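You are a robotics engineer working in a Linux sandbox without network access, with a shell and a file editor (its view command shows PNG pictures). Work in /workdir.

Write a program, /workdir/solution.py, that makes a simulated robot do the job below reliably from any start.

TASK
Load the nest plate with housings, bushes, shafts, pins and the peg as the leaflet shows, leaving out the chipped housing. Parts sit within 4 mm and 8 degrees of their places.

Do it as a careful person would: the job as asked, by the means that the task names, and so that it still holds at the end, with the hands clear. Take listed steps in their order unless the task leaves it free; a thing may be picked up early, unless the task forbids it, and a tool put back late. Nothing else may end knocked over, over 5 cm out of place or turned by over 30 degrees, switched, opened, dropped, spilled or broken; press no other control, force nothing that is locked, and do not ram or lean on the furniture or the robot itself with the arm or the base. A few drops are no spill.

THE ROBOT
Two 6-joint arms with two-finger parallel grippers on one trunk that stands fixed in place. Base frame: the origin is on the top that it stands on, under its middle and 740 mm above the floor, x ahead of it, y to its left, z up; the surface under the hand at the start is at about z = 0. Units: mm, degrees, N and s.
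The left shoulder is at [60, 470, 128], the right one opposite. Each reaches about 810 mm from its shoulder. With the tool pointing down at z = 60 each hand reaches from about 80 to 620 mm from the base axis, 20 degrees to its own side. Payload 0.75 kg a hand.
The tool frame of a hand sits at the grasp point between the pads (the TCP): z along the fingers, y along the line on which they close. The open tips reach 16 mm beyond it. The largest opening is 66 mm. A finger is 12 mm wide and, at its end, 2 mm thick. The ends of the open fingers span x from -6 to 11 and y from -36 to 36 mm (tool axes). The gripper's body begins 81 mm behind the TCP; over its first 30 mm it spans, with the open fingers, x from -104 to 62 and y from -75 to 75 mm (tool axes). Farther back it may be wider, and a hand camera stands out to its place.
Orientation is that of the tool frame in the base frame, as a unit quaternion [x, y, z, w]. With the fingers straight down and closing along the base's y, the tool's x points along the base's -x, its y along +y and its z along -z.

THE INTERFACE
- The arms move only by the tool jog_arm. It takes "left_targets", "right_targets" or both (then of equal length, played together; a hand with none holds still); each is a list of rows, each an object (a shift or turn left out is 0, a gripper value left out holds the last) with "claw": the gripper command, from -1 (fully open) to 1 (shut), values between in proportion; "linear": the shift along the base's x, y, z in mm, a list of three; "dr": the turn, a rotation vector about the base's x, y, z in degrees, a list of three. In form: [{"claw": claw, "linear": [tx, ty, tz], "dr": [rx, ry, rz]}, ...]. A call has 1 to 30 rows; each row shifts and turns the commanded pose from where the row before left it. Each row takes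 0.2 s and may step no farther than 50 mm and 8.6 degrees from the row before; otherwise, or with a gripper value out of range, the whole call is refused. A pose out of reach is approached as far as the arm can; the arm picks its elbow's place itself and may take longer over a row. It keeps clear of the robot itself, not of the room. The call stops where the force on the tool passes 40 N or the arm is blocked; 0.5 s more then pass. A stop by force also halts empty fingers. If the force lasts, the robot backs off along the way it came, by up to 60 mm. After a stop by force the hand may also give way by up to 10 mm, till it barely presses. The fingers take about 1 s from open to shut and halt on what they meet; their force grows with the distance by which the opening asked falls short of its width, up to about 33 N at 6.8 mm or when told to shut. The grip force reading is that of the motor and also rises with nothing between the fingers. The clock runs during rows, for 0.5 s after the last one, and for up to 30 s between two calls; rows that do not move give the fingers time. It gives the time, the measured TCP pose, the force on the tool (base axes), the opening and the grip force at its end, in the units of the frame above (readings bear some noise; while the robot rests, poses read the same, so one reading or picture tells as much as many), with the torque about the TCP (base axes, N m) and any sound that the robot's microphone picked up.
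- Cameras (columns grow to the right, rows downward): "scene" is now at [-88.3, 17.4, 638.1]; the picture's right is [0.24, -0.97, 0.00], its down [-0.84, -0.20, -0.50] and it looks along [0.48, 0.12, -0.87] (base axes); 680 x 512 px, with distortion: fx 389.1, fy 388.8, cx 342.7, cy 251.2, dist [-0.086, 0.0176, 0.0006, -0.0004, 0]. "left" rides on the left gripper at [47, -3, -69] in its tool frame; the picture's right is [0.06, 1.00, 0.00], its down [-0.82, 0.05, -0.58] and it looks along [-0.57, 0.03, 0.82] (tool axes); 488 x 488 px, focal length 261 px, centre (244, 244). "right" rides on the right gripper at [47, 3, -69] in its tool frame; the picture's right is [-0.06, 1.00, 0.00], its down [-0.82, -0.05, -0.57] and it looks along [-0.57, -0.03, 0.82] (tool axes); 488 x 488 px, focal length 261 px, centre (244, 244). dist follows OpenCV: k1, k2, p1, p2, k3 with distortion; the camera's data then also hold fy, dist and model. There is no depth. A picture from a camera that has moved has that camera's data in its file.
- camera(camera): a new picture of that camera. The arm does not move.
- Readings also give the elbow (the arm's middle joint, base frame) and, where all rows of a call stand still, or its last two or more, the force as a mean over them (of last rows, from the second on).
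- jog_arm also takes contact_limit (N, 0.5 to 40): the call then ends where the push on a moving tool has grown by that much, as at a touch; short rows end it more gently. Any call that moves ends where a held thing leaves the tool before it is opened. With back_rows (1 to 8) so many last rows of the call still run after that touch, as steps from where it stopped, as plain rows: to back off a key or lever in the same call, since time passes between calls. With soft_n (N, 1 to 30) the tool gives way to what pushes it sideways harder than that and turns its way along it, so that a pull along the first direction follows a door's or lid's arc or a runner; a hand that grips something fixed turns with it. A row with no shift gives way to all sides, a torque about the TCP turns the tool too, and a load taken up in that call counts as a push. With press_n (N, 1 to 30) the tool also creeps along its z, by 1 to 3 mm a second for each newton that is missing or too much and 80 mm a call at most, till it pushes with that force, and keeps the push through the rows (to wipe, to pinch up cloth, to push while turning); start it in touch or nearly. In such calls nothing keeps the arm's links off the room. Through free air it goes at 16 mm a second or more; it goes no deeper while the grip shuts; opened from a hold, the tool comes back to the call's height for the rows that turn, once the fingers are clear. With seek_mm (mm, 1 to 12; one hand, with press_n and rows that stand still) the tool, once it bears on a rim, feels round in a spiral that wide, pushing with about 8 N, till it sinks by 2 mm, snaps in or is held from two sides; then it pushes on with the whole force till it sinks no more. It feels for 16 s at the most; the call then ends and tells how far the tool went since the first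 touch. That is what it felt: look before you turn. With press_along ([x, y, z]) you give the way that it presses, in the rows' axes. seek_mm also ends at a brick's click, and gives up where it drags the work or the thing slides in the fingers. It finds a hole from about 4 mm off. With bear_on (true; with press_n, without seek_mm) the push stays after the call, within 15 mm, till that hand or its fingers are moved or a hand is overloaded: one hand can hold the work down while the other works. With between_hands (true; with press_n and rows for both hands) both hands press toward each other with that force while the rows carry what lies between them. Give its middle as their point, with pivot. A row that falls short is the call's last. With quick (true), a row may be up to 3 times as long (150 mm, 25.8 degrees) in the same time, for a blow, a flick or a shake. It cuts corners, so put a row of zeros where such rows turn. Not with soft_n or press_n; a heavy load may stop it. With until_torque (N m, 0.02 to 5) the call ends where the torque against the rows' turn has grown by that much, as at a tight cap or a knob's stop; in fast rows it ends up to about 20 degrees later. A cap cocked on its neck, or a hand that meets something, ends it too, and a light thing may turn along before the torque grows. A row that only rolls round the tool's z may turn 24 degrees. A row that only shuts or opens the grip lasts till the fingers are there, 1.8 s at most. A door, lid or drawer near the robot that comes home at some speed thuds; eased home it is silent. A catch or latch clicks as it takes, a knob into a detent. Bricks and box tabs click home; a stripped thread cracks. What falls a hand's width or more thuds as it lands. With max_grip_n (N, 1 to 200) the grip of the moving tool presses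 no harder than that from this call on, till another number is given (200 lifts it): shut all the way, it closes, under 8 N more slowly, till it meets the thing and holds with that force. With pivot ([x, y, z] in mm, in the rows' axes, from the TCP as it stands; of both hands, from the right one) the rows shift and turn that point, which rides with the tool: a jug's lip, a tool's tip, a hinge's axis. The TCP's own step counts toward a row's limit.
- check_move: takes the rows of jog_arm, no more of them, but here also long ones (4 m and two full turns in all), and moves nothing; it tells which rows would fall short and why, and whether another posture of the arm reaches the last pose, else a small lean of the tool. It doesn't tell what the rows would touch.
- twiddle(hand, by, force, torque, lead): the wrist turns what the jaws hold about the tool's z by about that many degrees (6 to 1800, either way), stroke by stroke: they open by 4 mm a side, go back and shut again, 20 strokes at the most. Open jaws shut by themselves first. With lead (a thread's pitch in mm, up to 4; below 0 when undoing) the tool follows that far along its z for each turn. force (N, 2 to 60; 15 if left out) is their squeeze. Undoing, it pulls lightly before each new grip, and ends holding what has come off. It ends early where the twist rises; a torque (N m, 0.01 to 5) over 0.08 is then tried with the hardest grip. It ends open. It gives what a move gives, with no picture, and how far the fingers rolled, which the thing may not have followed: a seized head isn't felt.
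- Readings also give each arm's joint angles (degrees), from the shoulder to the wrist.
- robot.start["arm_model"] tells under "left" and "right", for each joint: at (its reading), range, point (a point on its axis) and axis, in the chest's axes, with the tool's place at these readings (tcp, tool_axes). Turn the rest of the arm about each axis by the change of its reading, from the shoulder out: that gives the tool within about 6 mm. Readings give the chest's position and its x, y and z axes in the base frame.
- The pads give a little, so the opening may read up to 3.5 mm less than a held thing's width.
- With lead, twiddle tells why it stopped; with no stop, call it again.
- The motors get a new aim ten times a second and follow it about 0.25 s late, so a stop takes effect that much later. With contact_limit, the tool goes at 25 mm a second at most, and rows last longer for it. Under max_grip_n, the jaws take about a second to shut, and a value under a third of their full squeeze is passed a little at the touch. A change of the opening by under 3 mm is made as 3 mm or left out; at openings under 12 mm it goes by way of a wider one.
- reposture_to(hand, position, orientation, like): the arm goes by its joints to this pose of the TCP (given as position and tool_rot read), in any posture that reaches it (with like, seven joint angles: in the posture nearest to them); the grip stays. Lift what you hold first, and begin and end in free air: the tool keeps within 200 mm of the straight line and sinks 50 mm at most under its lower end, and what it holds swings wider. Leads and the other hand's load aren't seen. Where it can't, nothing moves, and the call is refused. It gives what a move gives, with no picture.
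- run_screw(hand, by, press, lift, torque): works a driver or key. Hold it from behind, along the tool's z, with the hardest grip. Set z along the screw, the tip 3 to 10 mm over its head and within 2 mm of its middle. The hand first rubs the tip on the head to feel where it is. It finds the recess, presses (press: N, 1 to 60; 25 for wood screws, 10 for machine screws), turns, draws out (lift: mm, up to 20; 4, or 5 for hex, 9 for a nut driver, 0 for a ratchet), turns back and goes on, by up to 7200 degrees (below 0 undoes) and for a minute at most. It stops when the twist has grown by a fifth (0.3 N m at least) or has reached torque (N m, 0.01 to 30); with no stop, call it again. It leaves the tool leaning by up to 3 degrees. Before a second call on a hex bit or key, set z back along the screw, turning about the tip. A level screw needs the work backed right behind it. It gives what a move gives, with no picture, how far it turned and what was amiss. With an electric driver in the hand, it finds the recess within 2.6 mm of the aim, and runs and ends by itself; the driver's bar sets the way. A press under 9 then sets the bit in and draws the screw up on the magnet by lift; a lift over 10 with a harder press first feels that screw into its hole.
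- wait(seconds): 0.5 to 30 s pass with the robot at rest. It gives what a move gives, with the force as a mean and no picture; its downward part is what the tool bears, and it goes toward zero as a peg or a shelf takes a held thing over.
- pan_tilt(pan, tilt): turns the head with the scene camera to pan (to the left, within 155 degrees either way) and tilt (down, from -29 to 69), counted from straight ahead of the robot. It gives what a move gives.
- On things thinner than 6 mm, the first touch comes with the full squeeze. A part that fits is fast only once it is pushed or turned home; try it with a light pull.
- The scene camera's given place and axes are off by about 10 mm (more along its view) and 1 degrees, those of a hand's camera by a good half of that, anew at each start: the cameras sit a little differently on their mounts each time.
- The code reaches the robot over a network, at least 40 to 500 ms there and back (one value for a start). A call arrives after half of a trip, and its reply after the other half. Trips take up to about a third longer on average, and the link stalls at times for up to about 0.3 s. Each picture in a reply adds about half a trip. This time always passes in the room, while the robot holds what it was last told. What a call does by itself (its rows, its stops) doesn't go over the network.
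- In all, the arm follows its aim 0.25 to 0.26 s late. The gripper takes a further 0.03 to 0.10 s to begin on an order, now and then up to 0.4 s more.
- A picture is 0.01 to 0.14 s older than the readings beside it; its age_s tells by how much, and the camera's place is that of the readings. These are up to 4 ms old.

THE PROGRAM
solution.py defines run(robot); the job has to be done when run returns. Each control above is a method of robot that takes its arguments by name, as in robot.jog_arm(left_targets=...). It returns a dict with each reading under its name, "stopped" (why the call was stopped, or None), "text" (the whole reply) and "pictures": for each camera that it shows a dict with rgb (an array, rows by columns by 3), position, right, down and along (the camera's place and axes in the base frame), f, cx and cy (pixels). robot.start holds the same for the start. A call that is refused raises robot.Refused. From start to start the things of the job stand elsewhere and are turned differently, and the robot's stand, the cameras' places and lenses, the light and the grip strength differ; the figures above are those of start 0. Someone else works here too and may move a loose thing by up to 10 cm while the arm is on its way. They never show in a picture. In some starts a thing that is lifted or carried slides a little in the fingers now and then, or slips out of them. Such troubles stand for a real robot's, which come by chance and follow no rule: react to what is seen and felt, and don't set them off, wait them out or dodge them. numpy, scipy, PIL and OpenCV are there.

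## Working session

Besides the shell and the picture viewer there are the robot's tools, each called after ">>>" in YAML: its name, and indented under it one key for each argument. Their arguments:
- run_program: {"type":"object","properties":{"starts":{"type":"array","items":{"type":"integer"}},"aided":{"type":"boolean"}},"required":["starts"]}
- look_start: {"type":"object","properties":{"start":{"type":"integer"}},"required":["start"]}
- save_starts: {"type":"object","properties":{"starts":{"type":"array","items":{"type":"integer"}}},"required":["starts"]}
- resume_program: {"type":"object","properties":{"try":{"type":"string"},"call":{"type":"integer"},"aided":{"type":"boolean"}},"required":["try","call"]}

Start 0 reads:
t: 0.0
left_position: [344.0, 237.9, 242.8]
left_tool_rot: [0.002, 1.0, 0.007, -0.008]
left_wrist_force: [-0.8, 0.3, -0.6]
left_moment: [0.01, 0.01, 0.05]
left_width: 66.0
left_finger_force: 0.0
left_joint angles: [39.3, 2.3, 0.0, 84.5, 0.0, 94.4, 39.0]
left_elbow: [115.0, 425.1, 424.9]
right_position: [348.3, -41.7, 216.5]
right_tool_rot: [-0.005, 1.0, -0.009, -0.007]
right_wrist_force: [1.2, 1.4, 1.2]
right_moment: [-0.04, 0.04, 0.01]
right_width: 66.0
right_finger_force: 0.0
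right_joint angles: [56.0, 39.2, 0.0, 32.7, 0.2, 109.5, 55.4]
right_elbow: [191.8, -275.0, 323.1]
chest position: [-0.1, -0.1, 127.9]
chest axes: [[1.0, -0.0002, 0.0], [0.0002, 1.0, 0.0], [0.0, 0.0, 1.0]]
head pan, tilt: [13.6, 60.3]
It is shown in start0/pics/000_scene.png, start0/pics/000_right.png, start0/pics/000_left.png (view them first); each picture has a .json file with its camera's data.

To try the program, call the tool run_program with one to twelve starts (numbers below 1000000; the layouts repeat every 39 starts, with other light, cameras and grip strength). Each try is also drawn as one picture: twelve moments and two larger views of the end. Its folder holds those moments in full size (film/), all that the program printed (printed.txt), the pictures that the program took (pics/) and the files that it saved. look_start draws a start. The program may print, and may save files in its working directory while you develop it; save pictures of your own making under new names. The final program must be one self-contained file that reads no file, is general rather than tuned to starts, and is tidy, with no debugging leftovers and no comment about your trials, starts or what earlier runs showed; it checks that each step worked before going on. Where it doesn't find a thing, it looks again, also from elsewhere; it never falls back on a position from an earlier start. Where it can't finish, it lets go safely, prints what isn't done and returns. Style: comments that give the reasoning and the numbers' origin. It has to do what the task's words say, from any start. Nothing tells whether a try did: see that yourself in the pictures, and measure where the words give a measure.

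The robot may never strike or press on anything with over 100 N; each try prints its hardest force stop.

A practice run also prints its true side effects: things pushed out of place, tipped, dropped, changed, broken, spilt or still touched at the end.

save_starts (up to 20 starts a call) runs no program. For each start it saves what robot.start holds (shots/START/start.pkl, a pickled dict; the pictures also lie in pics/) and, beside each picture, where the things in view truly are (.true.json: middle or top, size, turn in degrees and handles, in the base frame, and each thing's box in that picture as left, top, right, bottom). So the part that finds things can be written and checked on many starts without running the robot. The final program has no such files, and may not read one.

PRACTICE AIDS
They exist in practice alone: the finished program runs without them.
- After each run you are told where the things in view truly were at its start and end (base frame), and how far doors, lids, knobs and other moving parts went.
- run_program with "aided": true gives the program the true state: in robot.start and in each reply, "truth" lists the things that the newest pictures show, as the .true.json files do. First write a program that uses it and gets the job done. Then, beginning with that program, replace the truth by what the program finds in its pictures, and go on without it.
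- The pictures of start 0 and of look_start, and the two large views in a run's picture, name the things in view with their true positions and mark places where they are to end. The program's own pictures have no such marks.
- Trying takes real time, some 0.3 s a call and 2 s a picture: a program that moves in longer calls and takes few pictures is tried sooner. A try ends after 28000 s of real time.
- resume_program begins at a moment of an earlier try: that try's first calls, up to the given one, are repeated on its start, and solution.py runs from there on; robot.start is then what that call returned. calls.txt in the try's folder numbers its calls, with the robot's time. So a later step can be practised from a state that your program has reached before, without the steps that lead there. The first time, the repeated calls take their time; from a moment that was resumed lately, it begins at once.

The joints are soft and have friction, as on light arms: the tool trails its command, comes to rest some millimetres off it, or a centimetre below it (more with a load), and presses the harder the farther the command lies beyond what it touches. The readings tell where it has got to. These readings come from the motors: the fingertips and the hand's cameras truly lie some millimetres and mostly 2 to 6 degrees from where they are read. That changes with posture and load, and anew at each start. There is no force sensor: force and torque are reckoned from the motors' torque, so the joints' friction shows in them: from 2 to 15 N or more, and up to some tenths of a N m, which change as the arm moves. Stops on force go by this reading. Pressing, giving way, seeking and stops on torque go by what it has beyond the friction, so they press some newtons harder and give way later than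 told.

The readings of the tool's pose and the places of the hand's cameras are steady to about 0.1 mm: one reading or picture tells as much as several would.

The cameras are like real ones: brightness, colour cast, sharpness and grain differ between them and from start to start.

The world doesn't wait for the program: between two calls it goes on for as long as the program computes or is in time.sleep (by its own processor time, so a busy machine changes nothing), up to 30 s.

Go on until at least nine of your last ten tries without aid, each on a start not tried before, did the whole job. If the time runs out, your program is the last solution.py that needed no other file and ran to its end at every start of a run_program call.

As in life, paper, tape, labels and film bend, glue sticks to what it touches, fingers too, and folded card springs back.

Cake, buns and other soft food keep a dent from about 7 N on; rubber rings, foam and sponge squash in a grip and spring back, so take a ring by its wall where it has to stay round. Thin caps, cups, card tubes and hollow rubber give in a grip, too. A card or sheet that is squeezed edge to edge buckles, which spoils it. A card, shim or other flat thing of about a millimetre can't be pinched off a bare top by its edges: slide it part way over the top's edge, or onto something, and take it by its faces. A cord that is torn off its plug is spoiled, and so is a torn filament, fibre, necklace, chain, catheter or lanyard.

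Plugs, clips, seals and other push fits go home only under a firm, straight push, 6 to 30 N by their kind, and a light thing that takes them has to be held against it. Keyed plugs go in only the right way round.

```bash
cd /workdir; ls -laR . | head -50; nproc; free -g; python3 -c "import sys,numpy,scipy,cv2,PIL;print(sys.version,numpy.__version__,scipy.__version__,cv2.__version__,PIL.__version__)"; for f in start0/pics/*.json; do echo $f; cat $f; echo; done
```

```text
.:
total 16
drwxr-xr-x  4 agent agent 4096 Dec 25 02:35 .
drwxr-xr-x 22 root  root  4096 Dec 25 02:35 ..
drwxr-xr-x  2 agent agent 4096 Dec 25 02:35 pics
drwxr-xr-x  3 agent agent 4096 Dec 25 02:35 start0

./pics:
total 8
drwxr-xr-x 2 agent agent 4096 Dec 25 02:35 .
drwxr-xr-x 4 agent agent 4096 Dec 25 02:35 ..

./start0:
total 12
drwxr-xr-x 3 agent agent 4096 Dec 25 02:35 .
drwxr-xr-x 4 agent agent 4096 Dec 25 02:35 ..
drwxr-xr-x 2 agent agent 4096 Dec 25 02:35 pics

./start0/pics:
total 1092
drwxr-xr-x 2 agent agent   4096 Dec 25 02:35 .
drwxr-xr-x 3 agent agent   4096 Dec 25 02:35 ..
-rw-r--r-- 1 agent agent    195 Jan  1  1970 000_left.json
-rw-r--r-- 1 agent agent 336765 Jan  1  1970 000_left.png
-rw-r--r-- 1 agent agent    196 Jan  1  1970 000_right.json
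-rw-r--r-- 1 agent agent 308623 Jan  1  1970 000_right.png
-rw-r--r-- 1 agent agent    272 Jan  1  1970 000_scene.json
-rw-r--r-- 1 agent agent 443359 Jan  1  1970 000_scene.png
2
               total        used        free      shared  buff/cache   available
Mem:               3           0           3           0           0           3
Swap:              0           0           0
3.13.15 (main, Aug  5 2026, 12:25:43) [GCC 15.3.0] 2.3.5 1.16.1 4.12.0 12.3.0
start0/pics/000_left.json
{"position": [297.9, 233.5, 311.3], "right": [-0.0548, 0.9983, 0.0151], "down": [0.8251, 0.0367, 0.5639], "along": [0.5625, 0.0433, -0.8257], "f": 261.2, "cx": 244.0, "cy": 244.0, "age_s": 0.047}
start0/pics/000_right.json
{"position": [302.2, -38.0, 285.2], "right": [0.0503, 0.9986, -0.018], "down": [0.8253, -0.0314, 0.5639], "along": [0.5624, -0.0431, -0.8257], "f": 261.2, "cx": 244.0, "cy": 244.0, "age_s": 0.041}
start0/pics/000_scene.json
{"position": [-88.3, 17.4, 638.1], "right": [0.2353, -0.9719, 0.0], "down": [-0.8444, -0.2044, -0.4951], "along": [0.4813, 0.1165, -0.8688], "f": 389.1, "cx": 342.7, "cy": 251.2, "fy": 388.8, "dist": [-0.086, 0.0176, 0.0006, -0.0004, 0], "model": "radial", "age_s": 0.028}
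```

View /workdir/start0/pics/000_scene.png

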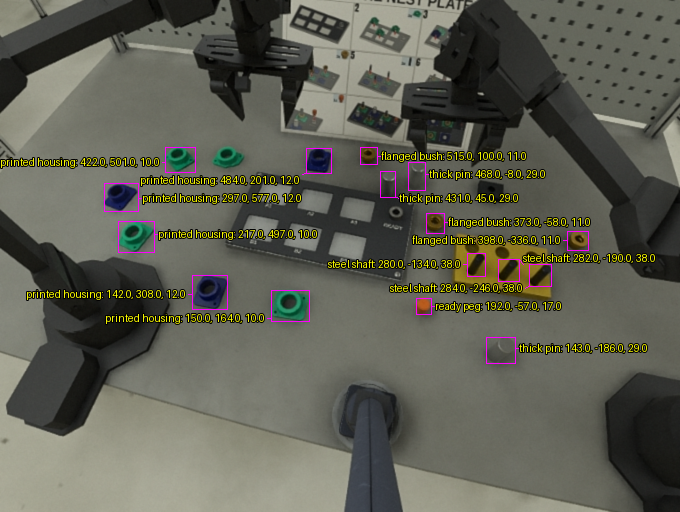

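View /workdir/start0/pics/000_right.png

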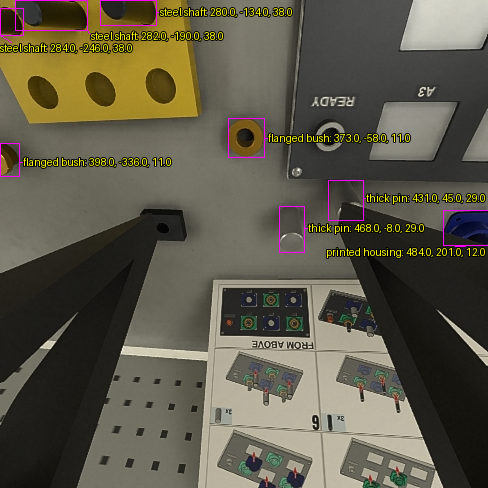

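View /workdir/start0/pics/000_left.png

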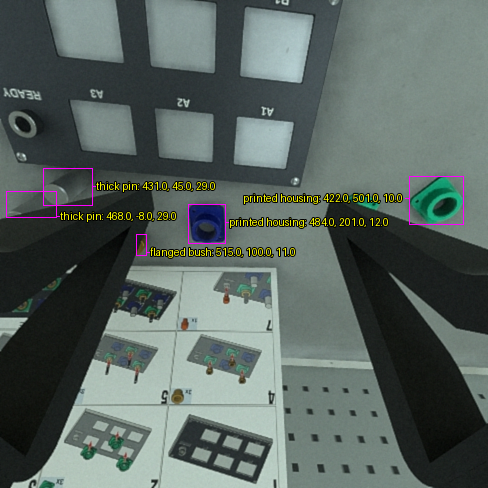

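>>> save_starts:
  starts: [0,1,2,3,4,5,6,7,8,9,10,11,12,13,14,15,16,17,18,19]

```text
shots/0: start.pkl, pics/000_scene.true.json, pics/000_right.true.json, pics/000_left.true.json
shots/1: start.pkl, pics/000_scene.true.json, pics/000_right.true.json, pics/000_left.true.json
shots/2: start.pkl, pics/000_scene.true.json, pics/000_right.true.json, pics/000_left.true.json
shots/3: start.pkl, pics/000_scene.true.json, pics/000_right.true.json, pics/000_left.true.json
shots/4: start.pkl, pics/000_scene.true.json, pics/000_right.true.json, pics/000_left.true.json
shots/5: start.pkl, pics/000_scene.true.json, pics/000_right.true.json, pics/000_left.true.json
shots/6: start.pkl, pics/000_scene.true.json, pics/000_right.true.json, pics/000_left.true.json
shots/7: start.pkl, pics/000_scene.true.json, pics/000_right.true.json, pics/000_left.true.json
shots/8: start.pkl, pics/000_scene.true.json, pics/000_right.true.json, pics/000_left.true.json
shots/9: start.pkl, pics/000_scene.true.json, pics/000_right.true.json, pics/000_left.true.json
shots/10: start.pkl, pics/000_scene.true.json, pics/000_right.true.json, pics/000_left.true.json
shots/11: start.pkl, pics/000_scene.true.json, pics/000_right.true.json, pics/000_left.true.json
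shots/12: start.pkl, pics/000_scene.true.json, pics/000_right.true.json, pics/000_left.true.json
shots/13: start.pkl, pics/000_scene.true.json, pics/000_right.true.json, pics/000_left.true.json
shots/14: start.pkl, pics/000_scene.true.json, pics/000_right.true.json, pics/000_left.true.json
shots/15: start.pkl, pics/000_scene.true.json, pics/000_right.true.json, pics/000_left.true.json
shots/16: start.pkl, pics/000_scene.true.json, pics/000_right.true.json, pics/000_left.true.json
shots/17: start.pkl, pics/000_scene.true.json, pics/000_right.true.json, pics/000_left.true.json
shots/18: start.pkl, pics/000_scene.true.json, pics/000_right.true.json, pics/000_left.true.json
shots/19: start.pkl, pics/000_scene.true.json, pics/000_right.true.json, pics/000_left.true.json
```

>>> look_start:
  start: 1

```text
t: 0.0
left_position: [351.2, 27.7, 215.8]
left_tool_rot: [0.005, 1.0, 0.007, -0.005]
left_wrist_force: [-0.5, -0.8, -0.4]
left_moment: [0.03, 0.0, 0.01]
left_width: 66.0
left_finger_force: 0.1
left_joint angles: [56.6, 50.2, 0.0, 11.8, 0.1, 119.1, 56.1]
left_elbow: [207.9, 246.0, 274.1]
right_position: [279.9, -216.4, 322.5]
right_tool_rot: [-0.002, 1.0, -0.008, -0.007]
right_wrist_force: [0.1, -0.4, -0.5]
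right_moment: [0.01, 0.0, 0.0]
right_width: 66.0
right_finger_force: 0.1
right_joint angles: [49.1, -0.9, 0.0, 72.8, 0.0, 109.3, 48.8]
right_elbow: [96.0, -428.7, 429.0]
chest position: [0.0, 0.0, 127.9]
chest axes: [[1.0, -0.0002, 0.0], [0.0002, 1.0, 0.0], [0.0, 0.0, 1.0]]
head pan, tilt: [3.1, 57.0]
pictures: runs/002_start1/pics/000_scene.png, runs/002_start1/pics/000_right.png, runs/002_start1/pics/000_left.png
```

```bash
cd /workdir; cat shots/0/pics/000_scene.true.json; echo; python3 -c "
import pickle
d=pickle.load(open('shots/0/start.pkl','rb'))
for k,v in d.items():
    if k=='pictures':
        for c,p in v.items(): print(c,{a:(b if a!='rgb' else b.shape) for a,b in p.items()})
    else: print(k,':',v)
"
```

```text
{"time_s": 0.0, "things": [{"name": "printed housing", "centre": [150.0, 164.0, 10.0], "size": [58.0, 48.0, 20.0], "yaw": -85.0, "tilt": 0, "foot_top_z": [0.0, 20.0], "box": [271, 290, 309, 321]}, {"name": "printed housing", "centre": [142.0, 308.0, 12.0], "size": [58.0, 48.0, 23.0], "yaw": -177.0, "tilt": 0, "foot_top_z": [0.0, 23.0], "box": [192, 275, 227, 309]}, {"name": "flanged bush", "centre": [398.0, -336.0, 11.0], "size": [34.0, 34.0, 22.0], "yaw": -54.0, "tilt": 0, "foot_top_z": [0.0, 22.0], "box": [567, 231, 588, 250]}, {"name": "steel shaft", "centre": [280.0, -134.0, 38.0], "size": [16.0, 16.0, 66.0], "yaw": -88.0, "tilt": 0, "foot_top_z": [5.0, 71.0], "box": [467, 253, 485, 276]}, {"name": "thick pin", "centre": [143.0, -186.0, 29.0], "size": [25.0, 25.0, 57.0], "yaw": 103.0, "tilt": 0, "foot_top_z": [0.0, 57.0], "box": [486, 337, 515, 363]}, {"name": "printed housing", "centre": [217.0, 497.0, 10.0], "size": [58.0, 48.0, 20.0], "yaw": -12.0, "tilt": 0, "foot_top_z": [0.0, 20.0], "box": [118, 221, 154, 252]}, {"name": "printed housing",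 "centre": [297.0, 577.0, 12.0], "size": [58.0, 48.0, 23.0], "yaw": -9.0, "tilt": 0, "foot_top_z": [0.0, 23.0], "box": [104, 183, 138, 211]}, {"name": "flanged bush", "centre": [515.0, 100.0, 11.0], "size": [34.0, 34.0, 22.0], "yaw": 11.0, "tilt": 0, "foot_top_z": [0.0, 22.0], "box": [360, 147, 377, 164]}, {"name": "steel shaft", "centre": [282.0, -190.0, 38.0], "size": [16.0, 16.0, 66.0], "yaw": -88.0, "tilt": 0, "foot_top_z": [5.0, 71.0], "box": [498, 259, 519, 281]}, {"name": "thick pin", "centre": [468.0, -8.0, 29.0], "size": [25.0, 25.0, 57.0], "yaw": -134.0, "tilt": 0, "foot_top_z": [0.0, 57.0], "box": [408, 162, 425, 190]}, {"name": "printed housing", "centre": [422.0, 501.0, 10.0], "size": [58.0, 48.0, 20.0], "yaw": 55.0, "tilt": 0, "foot_top_z": [0.0, 20.0], "box": [165, 147, 195, 172]}, {"name": "printed housing", "centre": [484.0, 201.0, 12.0], "size": [58.0, 48.0, 23.0], "yaw": -175.0, "tilt": 0, "foot_top_z": [0.0, 23.0], "box": [306, 148, 331, 173]}, {"name": "flanged bush", "centre": [373.0, -58.0, 11.0], "size": [34.0, 34.0, 22.0], "yaw": 105.0, "tilt": 0, "foot_top_z": [0.0, 22.0], "box": [426, 213, 444, 233]}, {"name": "steel shaft", "centre": [284.0, -246.0, 38.0], "size": [16.0, 16.0, 66.0], "yaw": -88.0, "tilt": 0, "foot_top_z": [5.0, 71.0], "box": [529, 264, 551, 286]}, {"name": "thick pin", "centre": [431.0, 45.0, 29.0], "size": [25.0, 25.0, 57.0], "yaw": -13.0, "tilt": 0, "foot_top_z": [0.0, 57.0], "box": [380, 171, 395, 197]}, {"name": "ready peg", "centre": [192.0, -57.0, 17.0], "size": [22.0, 22.0, 34.0], "yaw": 63.0, "tilt": 0, "foot_top_z": [0.0, 34.0], "box": [416, 298, 431, 314]}]}
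stopped : None
text : t: 0.0
left_position: [344.0, 237.9, 242.8]
left_tool_rot: [0.002, 1.0, 0.007, -0.008]
left_wrist_force: [-0.8, 0.3, -0.6]
left_moment: [0.01, 0.01, 0.05]
left_width: 66.0
left_finger_force: 0.0
left_joint angles: [39.3, 2.3, 0.0, 84.5, 0.0, 94.4, 39.0]
left_elbow: [115.0, 425.1, 424.9]
right_position: [348.3, -41.7, 216.5]
right_tool_rot: [-0.005, 1.0, -0.009, -0.007]
right_wrist_force: [1.2, 1.4, 1.2]
right_moment: [-0.04, 0.04, 0.01]
right_width: 66.0
right_finger_force: 0.0
right_joint angles: [56.0, 39.2, 0.0, 32.7, 0.2, 109.5, 55.4]
right_elbow: [191.8, -275.0, 323.1]
chest position: [-0.1, -0.1, 127.9]
chest axes: [[1.0, -0.0002, 0.0], [0.0002, 1.0, 0.0], [0.0, 0.0, 1.0]]
head pan, tilt: [13.6, 60.3]
t : 0.0
left_position : [344.0, 237.9, 242.8]
left_tool_rot : [0.002, 1.0, 0.007, -0.008]
left_wrist_force : [-0.8, 0.3, -0.6]
left_moment : [0.01, 0.01, 0.05]
left_width : 66.0
left_finger_force : 0.0
left_joint angles : [39.3, 2.3, 0.0, 84.5, 0.0, 94.4, 39.0]
left_elbow : [115.0, 425.1, 424.9]
right_position : [348.3, -41.7, 216.5]
right_tool_rot : [-0.005, 1.0, -0.009, -0.007]
right_wrist_force : [1.2, 1.4, 1.2]
right_moment : [-0.04, 0.04, 0.01]
right_width : 66.0
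right_finger_force : 0.0
right_joint angles : [56.0, 39.2, 0.0, 32.7, 0.2, 109.5, 55.4]
right_elbow : [191.8, -275.0, 323.1]
chest position : [-0.1, -0.1, 127.9]
chest axes : [[1.0, -0.0002, 0.0], [0.0002, 1.0, 0.0], [0.0, 0.0, 1.0]]
head pan, tilt : [13.6, 60.3]
scene {'position': array([-88.3,  17.4, 638.1]), 'right': array([ 0.2353, -0.9719,  0.    ]), 'down': array([-0.8444, -0.2044, -0.4951]), 'along': array([ 0.4813,  0.1165, -0.8688]), 'f': 389.1, 'cx': 342.7, 'cy': 251.2, 'fy': 388.8, 'dist': array([-0.086 ,  0.0176,  0.0006, -0.0004,  0.    ]), 'model': 'radial', 'age_s': 0.028, 'rgb': (512, 680, 3)}
right {'position': array([302.2, -38. , 285.2]), 'right': array([ 0.0503,  0.9986, -0.018 ]), 'down': array([ 0.8253, -0.0314,  0.5639]), 'along': array([ 0.5624, -0.0431, -0.8257]), 'f': 261.2, 'cx': 244.0, 'cy': 244.0, 'age_s': 0.041, 'rgb': (488, 488, 3)}
left {'position': array([297.9, 233.5, 311.3]), 'right': array([-0.0548,  0.9983,  0.0151]), 'down': array([0.8251, 0.0367, 0.5639]), 'along': array([ 0.5625,  0.0433, -0.8257]), 'f': 261.2, 'cx': 244.0, 'cy': 244.0, 'age_s': 0.047, 'rgb': (488, 488, 3)}
arm_model : {'left': {'at': [39.28, 2.26, 0.0, 84.47, -0.02, 94.44, 39.02], 'range': [[-175.0, 175.0], [-104.0, 70.0], [0.0, 0.0], [2.0, 178.0], [-175.0, 175.0], [-105.0, 126.0], [-175.0, 175.0]], 'point': [[60.0, 470.0, -48.0], [60.0, 470.0, 0.0], [60.0, 470.0, 0.0], [115.2, 424.8, 297.4], [269.8, 298.4, 308.8], [347.1, 235.2, 314.5], [345.4, 236.6, 209.8]], 'axis': [[0.0, 0.0, -1.0], [0.6331, 0.7741, 0.0], [0.0, 0.0, 0.0], [0.6331, 0.7741, 0.0], [-0.7728, 0.6321, -0.057], [0.6331, 0.7741, 0.0003], [0.0157, -0.0132, 0.9998]], 'slides': [False, False, False, False, False, False, False], 'tcp': [344.0, 237.8, 114.8], 'tool_axes': [[-0.9999, 0.0036, 0.0149], [0.0038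, 0.9999, 0.0131], [-0.0149, 0.0132, -0.9998]]}, 'right': {'at': [56.0, 39.21, 0.0, 32.66, 0.15, 109.49, 55.39], 'range': [[-175.0, 175.0], [-104.0, 70.0], [0.0, 0.0], [2.0, 178.0], [-175.0, 175.0], [-105.0, 126.0], [-175.0, 175.0]], 'point': [[60.0, -470.0, -48.0], [60.0, -470.0, 0.0], [60.0, -470.0, 0.0], [191.8, -274.5, 194.8], [298.1, -116.9, 257.1], [351.3, -38.1, 288.2], [349.7, -40.1, 183.4]], 'axis': [[0.0, 0.0, 1.0], [-0.8291, 0.5592, 0.0], [0.0, 0.0, 0.0], [-0.8291, 0.5592, 0.0], [0.5314, 0.7879, 0.3111], [-0.8295, 0.5585, 0.0025], [-0.0153, -0.0183, -0.9997]], 'slides': [False, False, False, False, False, False, False], 'tcp': [348.3, -41.8, 88.5], 'tool_axes': [[-0.9998, -0.0107, 0.0147], [-0.0109, 0.9998, -0.0181], [-0.0145, -0.0183, -0.9997]]}}
```

View /workdir/runs/002_start1/pics/000_scene.png

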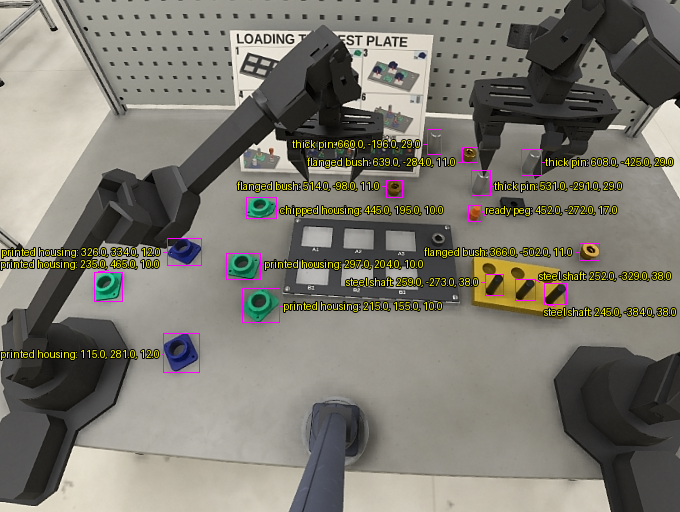

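>>> save_starts:
  starts: [20,21,22,23,24,25,26,27,28,29,30,31,32,33,34,35,36,37,38]

```text
shots/20: start.pkl, pics/000_scene.true.json, pics/000_right.true.json, pics/000_left.true.json
shots/21: start.pkl, pics/000_scene.true.json, pics/000_right.true.json, pics/000_left.true.json
shots/22: start.pkl, pics/000_scene.true.json, pics/000_right.true.json, pics/000_left.true.json
shots/23: start.pkl, pics/000_scene.true.json, pics/000_right.true.json, pics/000_left.true.json
shots/24: start.pkl, pics/000_scene.true.json, pics/000_right.true.json, pics/000_left.true.json
shots/25: start.pkl, pics/000_scene.true.json, pics/000_right.true.json, pics/000_left.true.json
shots/26: start.pkl, pics/000_scene.true.json, pics/000_right.true.json, pics/000_left.true.json
shots/27: start.pkl, pics/000_scene.true.json, pics/000_right.true.json, pics/000_left.true.json
shots/28: start.pkl, pics/000_scene.true.json, pics/000_right.true.json, pics/000_left.true.json
shots/29: start.pkl, pics/000_scene.true.json, pics/000_right.true.json, pics/000_left.true.json
shots/30: start.pkl, pics/000_scene.true.json, pics/000_right.true.json, pics/000_left.true.json
shots/31: start.pkl, pics/000_scene.true.json, pics/000_right.true.json, pics/000_left.true.json
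shots/32: start.pkl, pics/000_scene.true.json, pics/000_right.true.json, pics/000_left.true.json
shots/33: start.pkl, pics/000_scene.true.json, pics/000_right.true.json, pics/000_left.true.json
shots/34: start.pkl, pics/000_scene.true.json, pics/000_right.true.json, pics/000_left.true.json
shots/35: start.pkl, pics/000_scene.true.json, pics/000_right.true.json, pics/000_left.true.json
shots/36: start.pkl, pics/000_scene.true.json, pics/000_right.true.json, pics/000_left.true.json
shots/37: start.pkl, pics/000_scene.true.json, pics/000_right.true.json, pics/000_left.true.json
shots/38: start.pkl, pics/000_scene.true.json, pics/000_right.true.json, pics/000_left.true.json
```

```bash
cd /workdir; mkdir -p w; cat > w/mont.py <<'E'
import pickle,numpy as np,cv2
for k in range(5):
    ims=[]
    for s in range(k*9,min(39,k*9+9)):
        d=pickle.load(open(f'shots/{s}/start.pkl','rb'))
        im=d['pictures']['scene']['rgb'][:,:,::-1].copy()
        cv2.putText(im,str(s),(10,500),0,1,(0,0,255),2)
        ims.append(im)
    while len(ims)<9: ims.append(np.zeros_like(ims[0]))
    cv2.imwrite(f'w/m{k}.jpg',np.vstack([np.hstack(ims[i*3:i*3+3]) for i in range(3)]),[1,90])
E
python3 w/mont.py
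python3 - <<'E'
import json,collections
for s in range(39):
    th={}
    for c in ['scene','left','right']:
        for t in json.load(open(f'/workdir/shots/{s}/pics/000_{c}.true.json'))['things']:
            th[(t['name'],tuple(t.get('centre',t.get('top',[]))))]=t
    print(s,dict(collections.Counter((t['name'],tuple(t['size'])) for t in th.values())))
E
```

```text
0 {('printed housing', (58.0, 48.0, 20.0)): 3, ('printed housing', (58.0, 48.0, 23.0)): 3, ('flanged bush', (34.0, 34.0, 22.0)): 3, ('steel shaft', (16.0, 16.0, 66.0)): 3, ('thick pin', (25.0, 25.0, 57.0)): 3, ('ready peg', (22.0, 22.0, 34.0)): 1}
1 {('printed housing', (58.0, 48.0, 20.0)): 3, ('printed housing', (58.0, 48.0, 23.0)): 2, ('flanged bush', (34.0, 34.0, 22.0)): 3, ('steel shaft', (16.0, 16.0, 66.0)): 3, ('thick pin', (25.0, 25.0, 57.0)): 3, ('ready peg', (22.0, 22.0, 34.0)): 1, ('chipped housing', (58.0, 48.0, 20.0)): 1}
2 {('printed housing', (58.0, 48.0, 20.0)): 2, ('printed housing', (58.0, 48.0, 23.0)): 3, ('flanged bush', (34.0, 34.0, 22.0)): 3, ('steel shaft', (16.0, 16.0, 66.0)): 3, ('thick pin', (25.0, 25.0, 57.0)): 3, ('ready peg', (22.0, 22.0, 34.0)): 1, ('leaflet', (420.0, 193.0, 265.0)): 1}
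3 {('printed housing', (58.0, 48.0, 20.0)): 3, ('printed housing', (58.0, 48.0, 23.0)): 3, ('flanged bush', (34.0, 34.0, 22.0)): 3, ('steel shaft', (16.0, 16.0, 66.0)): 3, ('thick pin', (25.0, 25.0, 57.0)): 3, ('ready peg', (22.0, 22.0, 34.0)): 1}
4 {('printed housing', (58.0, 48.0, 20.0)): 3, ('printed housing', (58.0, 48.0, 23.0)): 3, ('flanged bush', (34.0, 34.0, 22.0)): 3, ('steel shaft', (16.0, 16.0, 66.0)): 3, ('thick pin', (25.0, 25.0, 57.0)): 3, ('ready peg', (22.0, 22.0, 34.0)): 1}
5 {('printed housing', (58.0, 48.0, 20.0)): 3, ('printed housing', (58.0, 48.0, 23.0)): 3, ('flanged bush', (34.0, 34.0, 22.0)): 3, ('steel shaft', (16.0, 16.0, 66.0)): 3, ('thick pin', (25.0, 25.0, 57.0)): 3, ('ready peg', (22.0, 22.0, 34.0)): 1}
6 {('printed housing', (58.0, 48.0, 20.0)): 3, ('printed housing', (58.0, 48.0, 23.0)): 3, ('flanged bush', (34.0, 34.0, 22.0)): 3, ('steel shaft', (16.0, 16.0, 66.0)): 3, ('thick pin', (25.0, 25.0, 57.0)): 3, ('ready peg', (22.0, 22.0, 34.0)): 1}
7 {('printed housing', (58.0, 48.0, 20.0)): 3, ('printed housing', (58.0, 48.0, 23.0)): 3, ('flanged bush', (34.0, 34.0, 22.0)): 3, ('steel shaft', (16.0, 16.0, 66.0)): 3, ('thick pin', (25.0, 25.0, 57.0)): 3, ('ready peg', (22.0, 22.0, 34.0)): 1}
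8 {('printed housing', (58.0, 48.0, 20.0)): 3, ('printed housing', (58.0, 48.0, 23.0)): 3, ('flanged bush', (34.0, 34.0, 22.0)): 3, ('steel shaft', (16.0, 16.0, 66.0)): 3, ('thick pin', (25.0, 25.0, 57.0)): 3, ('ready peg', (22.0, 22.0, 34.0)): 1}
9 {('printed housing', (58.0, 48.0, 20.0)): 3, ('printed housing', (58.0, 48.0, 23.0)): 3, ('flanged bush', (34.0, 34.0, 22.0)): 3, ('steel shaft', (16.0, 16.0, 66.0)): 3, ('thick pin', (25.0, 25.0, 57.0)): 3, ('ready peg', (22.0, 22.0, 34.0)): 1}
10 {('printed housing', (58.0, 48.0, 20.0)): 3, ('printed housing', (58.0, 48.0, 23.0)): 3, ('flanged bush', (34.0, 34.0, 22.0)): 3, ('steel shaft', (16.0, 16.0, 66.0)): 3, ('thick pin', (25.0, 25.0, 57.0)): 3, ('ready peg', (22.0, 22.0, 34.0)): 1}
11 {('printed housing', (58.0, 48.0, 20.0)): 3, ('printed housing', (58.0, 48.0, 23.0)): 3, ('flanged bush', (34.0, 34.0, 22.0)): 3, ('steel shaft', (16.0, 16.0, 66.0)): 3, ('thick pin', (25.0, 25.0, 57.0)): 3, ('ready peg', (22.0, 22.0, 34.0)): 1}
12 {('printed housing', (58.0, 48.0, 20.0)): 3, ('printed housing', (58.0, 48.0, 23.0)): 3, ('flanged bush', (34.0, 34.0, 22.0)): 3, ('steel shaft', (16.0, 16.0, 66.0)): 3, ('thick pin', (25.0, 25.0, 57.0)): 3, ('ready peg', (22.0, 22.0, 34.0)): 1}
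13 {('printed housing', (58.0, 48.0, 20.0)): 3, ('printed housing', (58.0, 48.0, 23.0)): 3, ('flanged bush', (34.0, 34.0, 22.0)): 3, ('steel shaft', (16.0, 16.0, 66.0)): 3, ('thick pin', (25.0, 25.0, 57.0)): 3, ('ready peg', (22.0, 22.0, 34.0)): 1}
14 {('printed housing', (58.0, 48.0, 20.0)): 3, ('printed housing', (58.0, 48.0, 23.0)): 3, ('flanged bush', (34.0, 34.0, 22.0)): 3, ('steel shaft', (16.0, 16.0, 66.0)): 3, ('thick pin', (25.0, 25.0, 57.0)): 3, ('ready peg', (22.0, 22.0, 34.0)): 1}
15 {('printed housing', (58.0, 48.0, 20.0)): 3, ('printed housing', (58.0, 48.0, 23.0)): 3, ('flanged bush', (34.0, 34.0, 22.0)): 3, ('steel shaft', (16.0, 16.0, 66.0)): 3, ('thick pin', (25.0, 25.0, 57.0)): 3, ('ready peg', (22.0, 22.0, 34.0)): 1}
16 {('printed housing', (58.0, 48.0, 20.0)): 3, ('printed housing', (58.0, 48.0, 23.0)): 3, ('flanged bush', (34.0, 34.0, 22.0)): 3, ('steel shaft', (16.0, 16.0, 66.0)): 3, ('thick pin', (25.0, 25.0, 57.0)): 3, ('ready peg', (22.0, 22.0, 34.0)): 1}
17 {('printed housing', (58.0, 48.0, 20.0)): 3, ('printed housing', (58.0, 48.0, 23.0)): 3, ('flanged bush', (34.0, 34.0, 22.0)): 3, ('steel shaft', (16.0, 16.0, 66.0)): 3, ('thick pin', (25.0, 25.0, 57.0)): 3, ('ready peg', (22.0, 22.0, 34.0)): 1}
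18 {('printed housing', (58.0, 48.0, 20.0)): 3, ('printed housing', (58.0, 48.0, 23.0)): 3, ('flanged bush', (34.0, 34.0, 22.0)): 3, ('steel shaft', (16.0, 16.0, 66.0)): 3, ('thick pin', (25.0, 25.0, 57.0)): 3, ('ready peg', (22.0, 22.0, 34.0)): 1}
19 {('printed housing', (58.0, 48.0, 20.0)): 3, ('printed housing', (58.0, 48.0, 23.0)): 3, ('flanged bush', (34.0, 34.0, 22.0)): 3, ('steel shaft', (16.0, 16.0, 66.0)): 3, ('thick pin', (25.0, 25.0, 57.0)): 3, ('ready peg', (22.0, 22.0, 34.0)): 1}
20 {('printed housing', (58.0, 48.0, 20.0)): 3, ('printed housing', (58.0, 48.0, 23.0)): 3, ('flanged bush', (34.0, 34.0, 22.0)): 3, ('steel shaft', (16.0, 16.0, 66.0)): 3, ('thick pin', (25.0, 25.0, 57.0)): 3, ('ready peg', (22.0, 22.0, 34.0)): 1}
21 {('printed housing', (58.0, 48.0, 20.0)): 3, ('printed housing', (58.0, 48.0, 23.0)): 3, ('flanged bush', (34.0, 34.0, 22.0)): 3, ('steel shaft', (16.0, 16.0, 66.0)): 3, ('thick pin', (25.0, 25.0, 57.0)): 3, ('ready peg', (22.0, 22.0, 34.0)): 1}
22 {('printed housing', (58.0, 48.0, 20.0)): 3, ('printed housing', (58.0, 48.0, 23.0)): 3, ('flanged bush', (34.0, 34.0, 22.0)): 3, ('steel shaft', (16.0, 16.0, 66.0)): 3, ('thick pin', (25.0, 25.0, 57.0)): 3, ('ready peg', (22.0, 22.0, 34.0)): 1}
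23 {('printed housing', (58.0, 48.0, 20.0)): 3, ('printed housing', (58.0, 48.0, 23.0)): 3, ('flanged bush', (34.0, 34.0, 22.0)): 3, ('steel shaft', (16.0, 16.0, 66.0)): 3, ('thick pin', (25.0, 25.0, 57.0)): 3, ('ready peg', (22.0, 22.0, 34.0)): 1}
24 {('printed housing', (58.0, 48.0, 20.0)): 3, ('printed housing', (58.0, 48.0, 23.0)): 3, ('flanged bush', (34.0, 34.0, 22.0)): 3, ('steel shaft', (16.0, 16.0, 66.0)): 3, ('thick pin', (25.0, 25.0, 57.0)): 3, ('ready peg', (22.0, 22.0, 34.0)): 1}
25 {('printed housing', (58.0, 48.0, 20.0)): 3, ('printed housing', (58.0, 48.0, 23.0)): 3, ('flanged bush', (34.0, 34.0, 22.0)): 3, ('steel shaft', (16.0, 16.0, 66.0)): 3, ('thick pin', (25.0, 25.0, 57.0)): 3, ('ready peg', (22.0, 22.0, 34.0)): 1}
26 {('printed housing', (58.0, 48.0, 20.0)): 3, ('printed housing', (58.0, 48.0, 23.0)): 3, ('flanged bush', (34.0, 34.0, 22.0)): 3, ('steel shaft', (16.0, 16.0, 66.0)): 3, ('thick pin', (25.0, 25.0, 57.0)): 3, ('ready peg', (22.0, 22.0, 34.0)): 1}
27 {('printed housing', (58.0, 48.0, 20.0)): 3, ('printed housing', (58.0, 48.0, 23.0)): 3, ('flanged bush', (34.0, 34.0, 22.0)): 3, ('steel shaft', (16.0, 16.0, 66.0)): 3, ('thick pin', (25.0, 25.0, 57.0)): 3, ('ready peg', (22.0, 22.0, 34.0)): 1}
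28 {('printed housing', (58.0, 48.0, 20.0)): 3, ('printed housing', (58.0, 48.0, 23.0)): 3, ('flanged bush', (34.0, 34.0, 22.0)): 3, ('steel shaft', (16.0, 16.0, 66.0)): 3, ('thick pin', (25.0, 25.0, 57.0)): 3, ('ready peg', (22.0, 22.0, 34.0)): 1}
29 {('printed housing', (58.0, 48.0, 20.0)): 3, ('printed housing', (58.0, 48.0, 23.0)): 3, ('flanged bush', (34.0, 34.0, 22.0)): 3, ('steel shaft', (16.0, 16.0, 66.0)): 3, ('thick pin', (25.0, 25.0, 57.0)): 3, ('ready peg', (22.0, 22.0, 34.0)): 1}
30 {('printed housing', (58.0, 48.0, 20.0)): 3, ('printed housing', (58.0, 48.0, 23.0)): 3, ('flanged bush', (34.0, 34.0, 22.0)): 3, ('steel shaft', (16.0, 16.0, 66.0)): 3, ('thick pin', (25.0, 25.0, 57.0)): 3, ('ready peg', (22.0, 22.0, 34.0)): 1}
31 {('printed housing', (58.0, 48.0, 20.0)): 3, ('printed housing', (58.0, 48.0, 23.0)): 3, ('flanged bush', (34.0, 34.0, 22.0)): 3, ('steel shaft', (16.0, 16.0, 66.0)): 3, ('thick pin', (25.0, 25.0, 57.0)): 3, ('ready peg', (22.0, 22.0, 34.0)): 1}
32 {('printed housing', (58.0, 48.0, 20.0)): 3, ('printed housing', (58.0, 48.0, 23.0)): 3, ('flanged bush', (34.0, 34.0, 22.0)): 3, ('steel shaft', (16.0, 16.0, 66.0)): 3, ('thick pin', (25.0, 25.0, 57.0)): 3, ('ready peg', (22.0, 22.0, 34.0)): 1}
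33 {('printed housing', (58.0, 48.0, 20.0)): 3, ('printed housing', (58.0, 48.0, 23.0)): 3, ('flanged bush', (34.0, 34.0, 22.0)): 3, ('steel shaft', (16.0, 16.0, 66.0)): 3, ('thick pin', (25.0, 25.0, 57.0)): 3, ('ready peg', (22.0, 22.0, 34.0)): 1}
34 {('printed housing', (58.0, 48.0, 20.0)): 3, ('printed housing', (58.0, 48.0, 23.0)): 3, ('flanged bush', (34.0, 34.0, 22.0)): 3, ('steel shaft', (16.0, 16.0, 66.0)): 3, ('thick pin', (25.0, 25.0, 57.0)): 3, ('ready peg', (22.0, 22.0, 34.0)): 1}
35 {('printed housing', (58.0, 48.0, 20.0)): 3, ('printed housing', (58.0, 48.0, 23.0)): 3, ('flanged bush', (34.0, 34.0, 22.0)): 3, ('steel shaft', (16.0, 16.0, 66.0)): 3, ('thick pin', (25.0, 25.0, 57.0)): 3, ('ready peg', (22.0, 22.0, 34.0)): 1}
36 {('printed housing', (58.0, 48.0, 20.0)): 3, ('printed housing', (58.0, 48.0, 23.0)): 3, ('flanged bush', (34.0, 34.0, 22.0)): 3, ('steel shaft', (16.0, 16.0, 66.0)): 3, ('thick pin', (25.0, 25.0, 57.0)): 3, ('ready peg', (22.0, 22.0, 34.0)): 1}
37 {('printed housing', (58.0, 48.0, 20.0)): 3, ('printed housing', (58.0, 48.0, 23.0)): 3, ('flanged bush', (34.0, 34.0, 22.0)): 3, ('steel shaft', (16.0, 16.0, 66.0)): 3, ('thick pin', (25.0, 25.0, 57.0)): 3, ('ready peg', (22.0, 22.0, 34.0)): 1}
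38 {('printed housing', (58.0, 48.0, 20.0)): 3, ('printed housing', (58.0, 48.0, 23.0)): 3, ('flanged bush', (34.0, 34.0, 22.0)): 3, ('steel shaft', (16.0, 16.0, 66.0)): 3, ('thick pin', (25.0, 25.0, 57.0)): 3, ('ready peg', (22.0, 22.0, 34.0)): 1}
```

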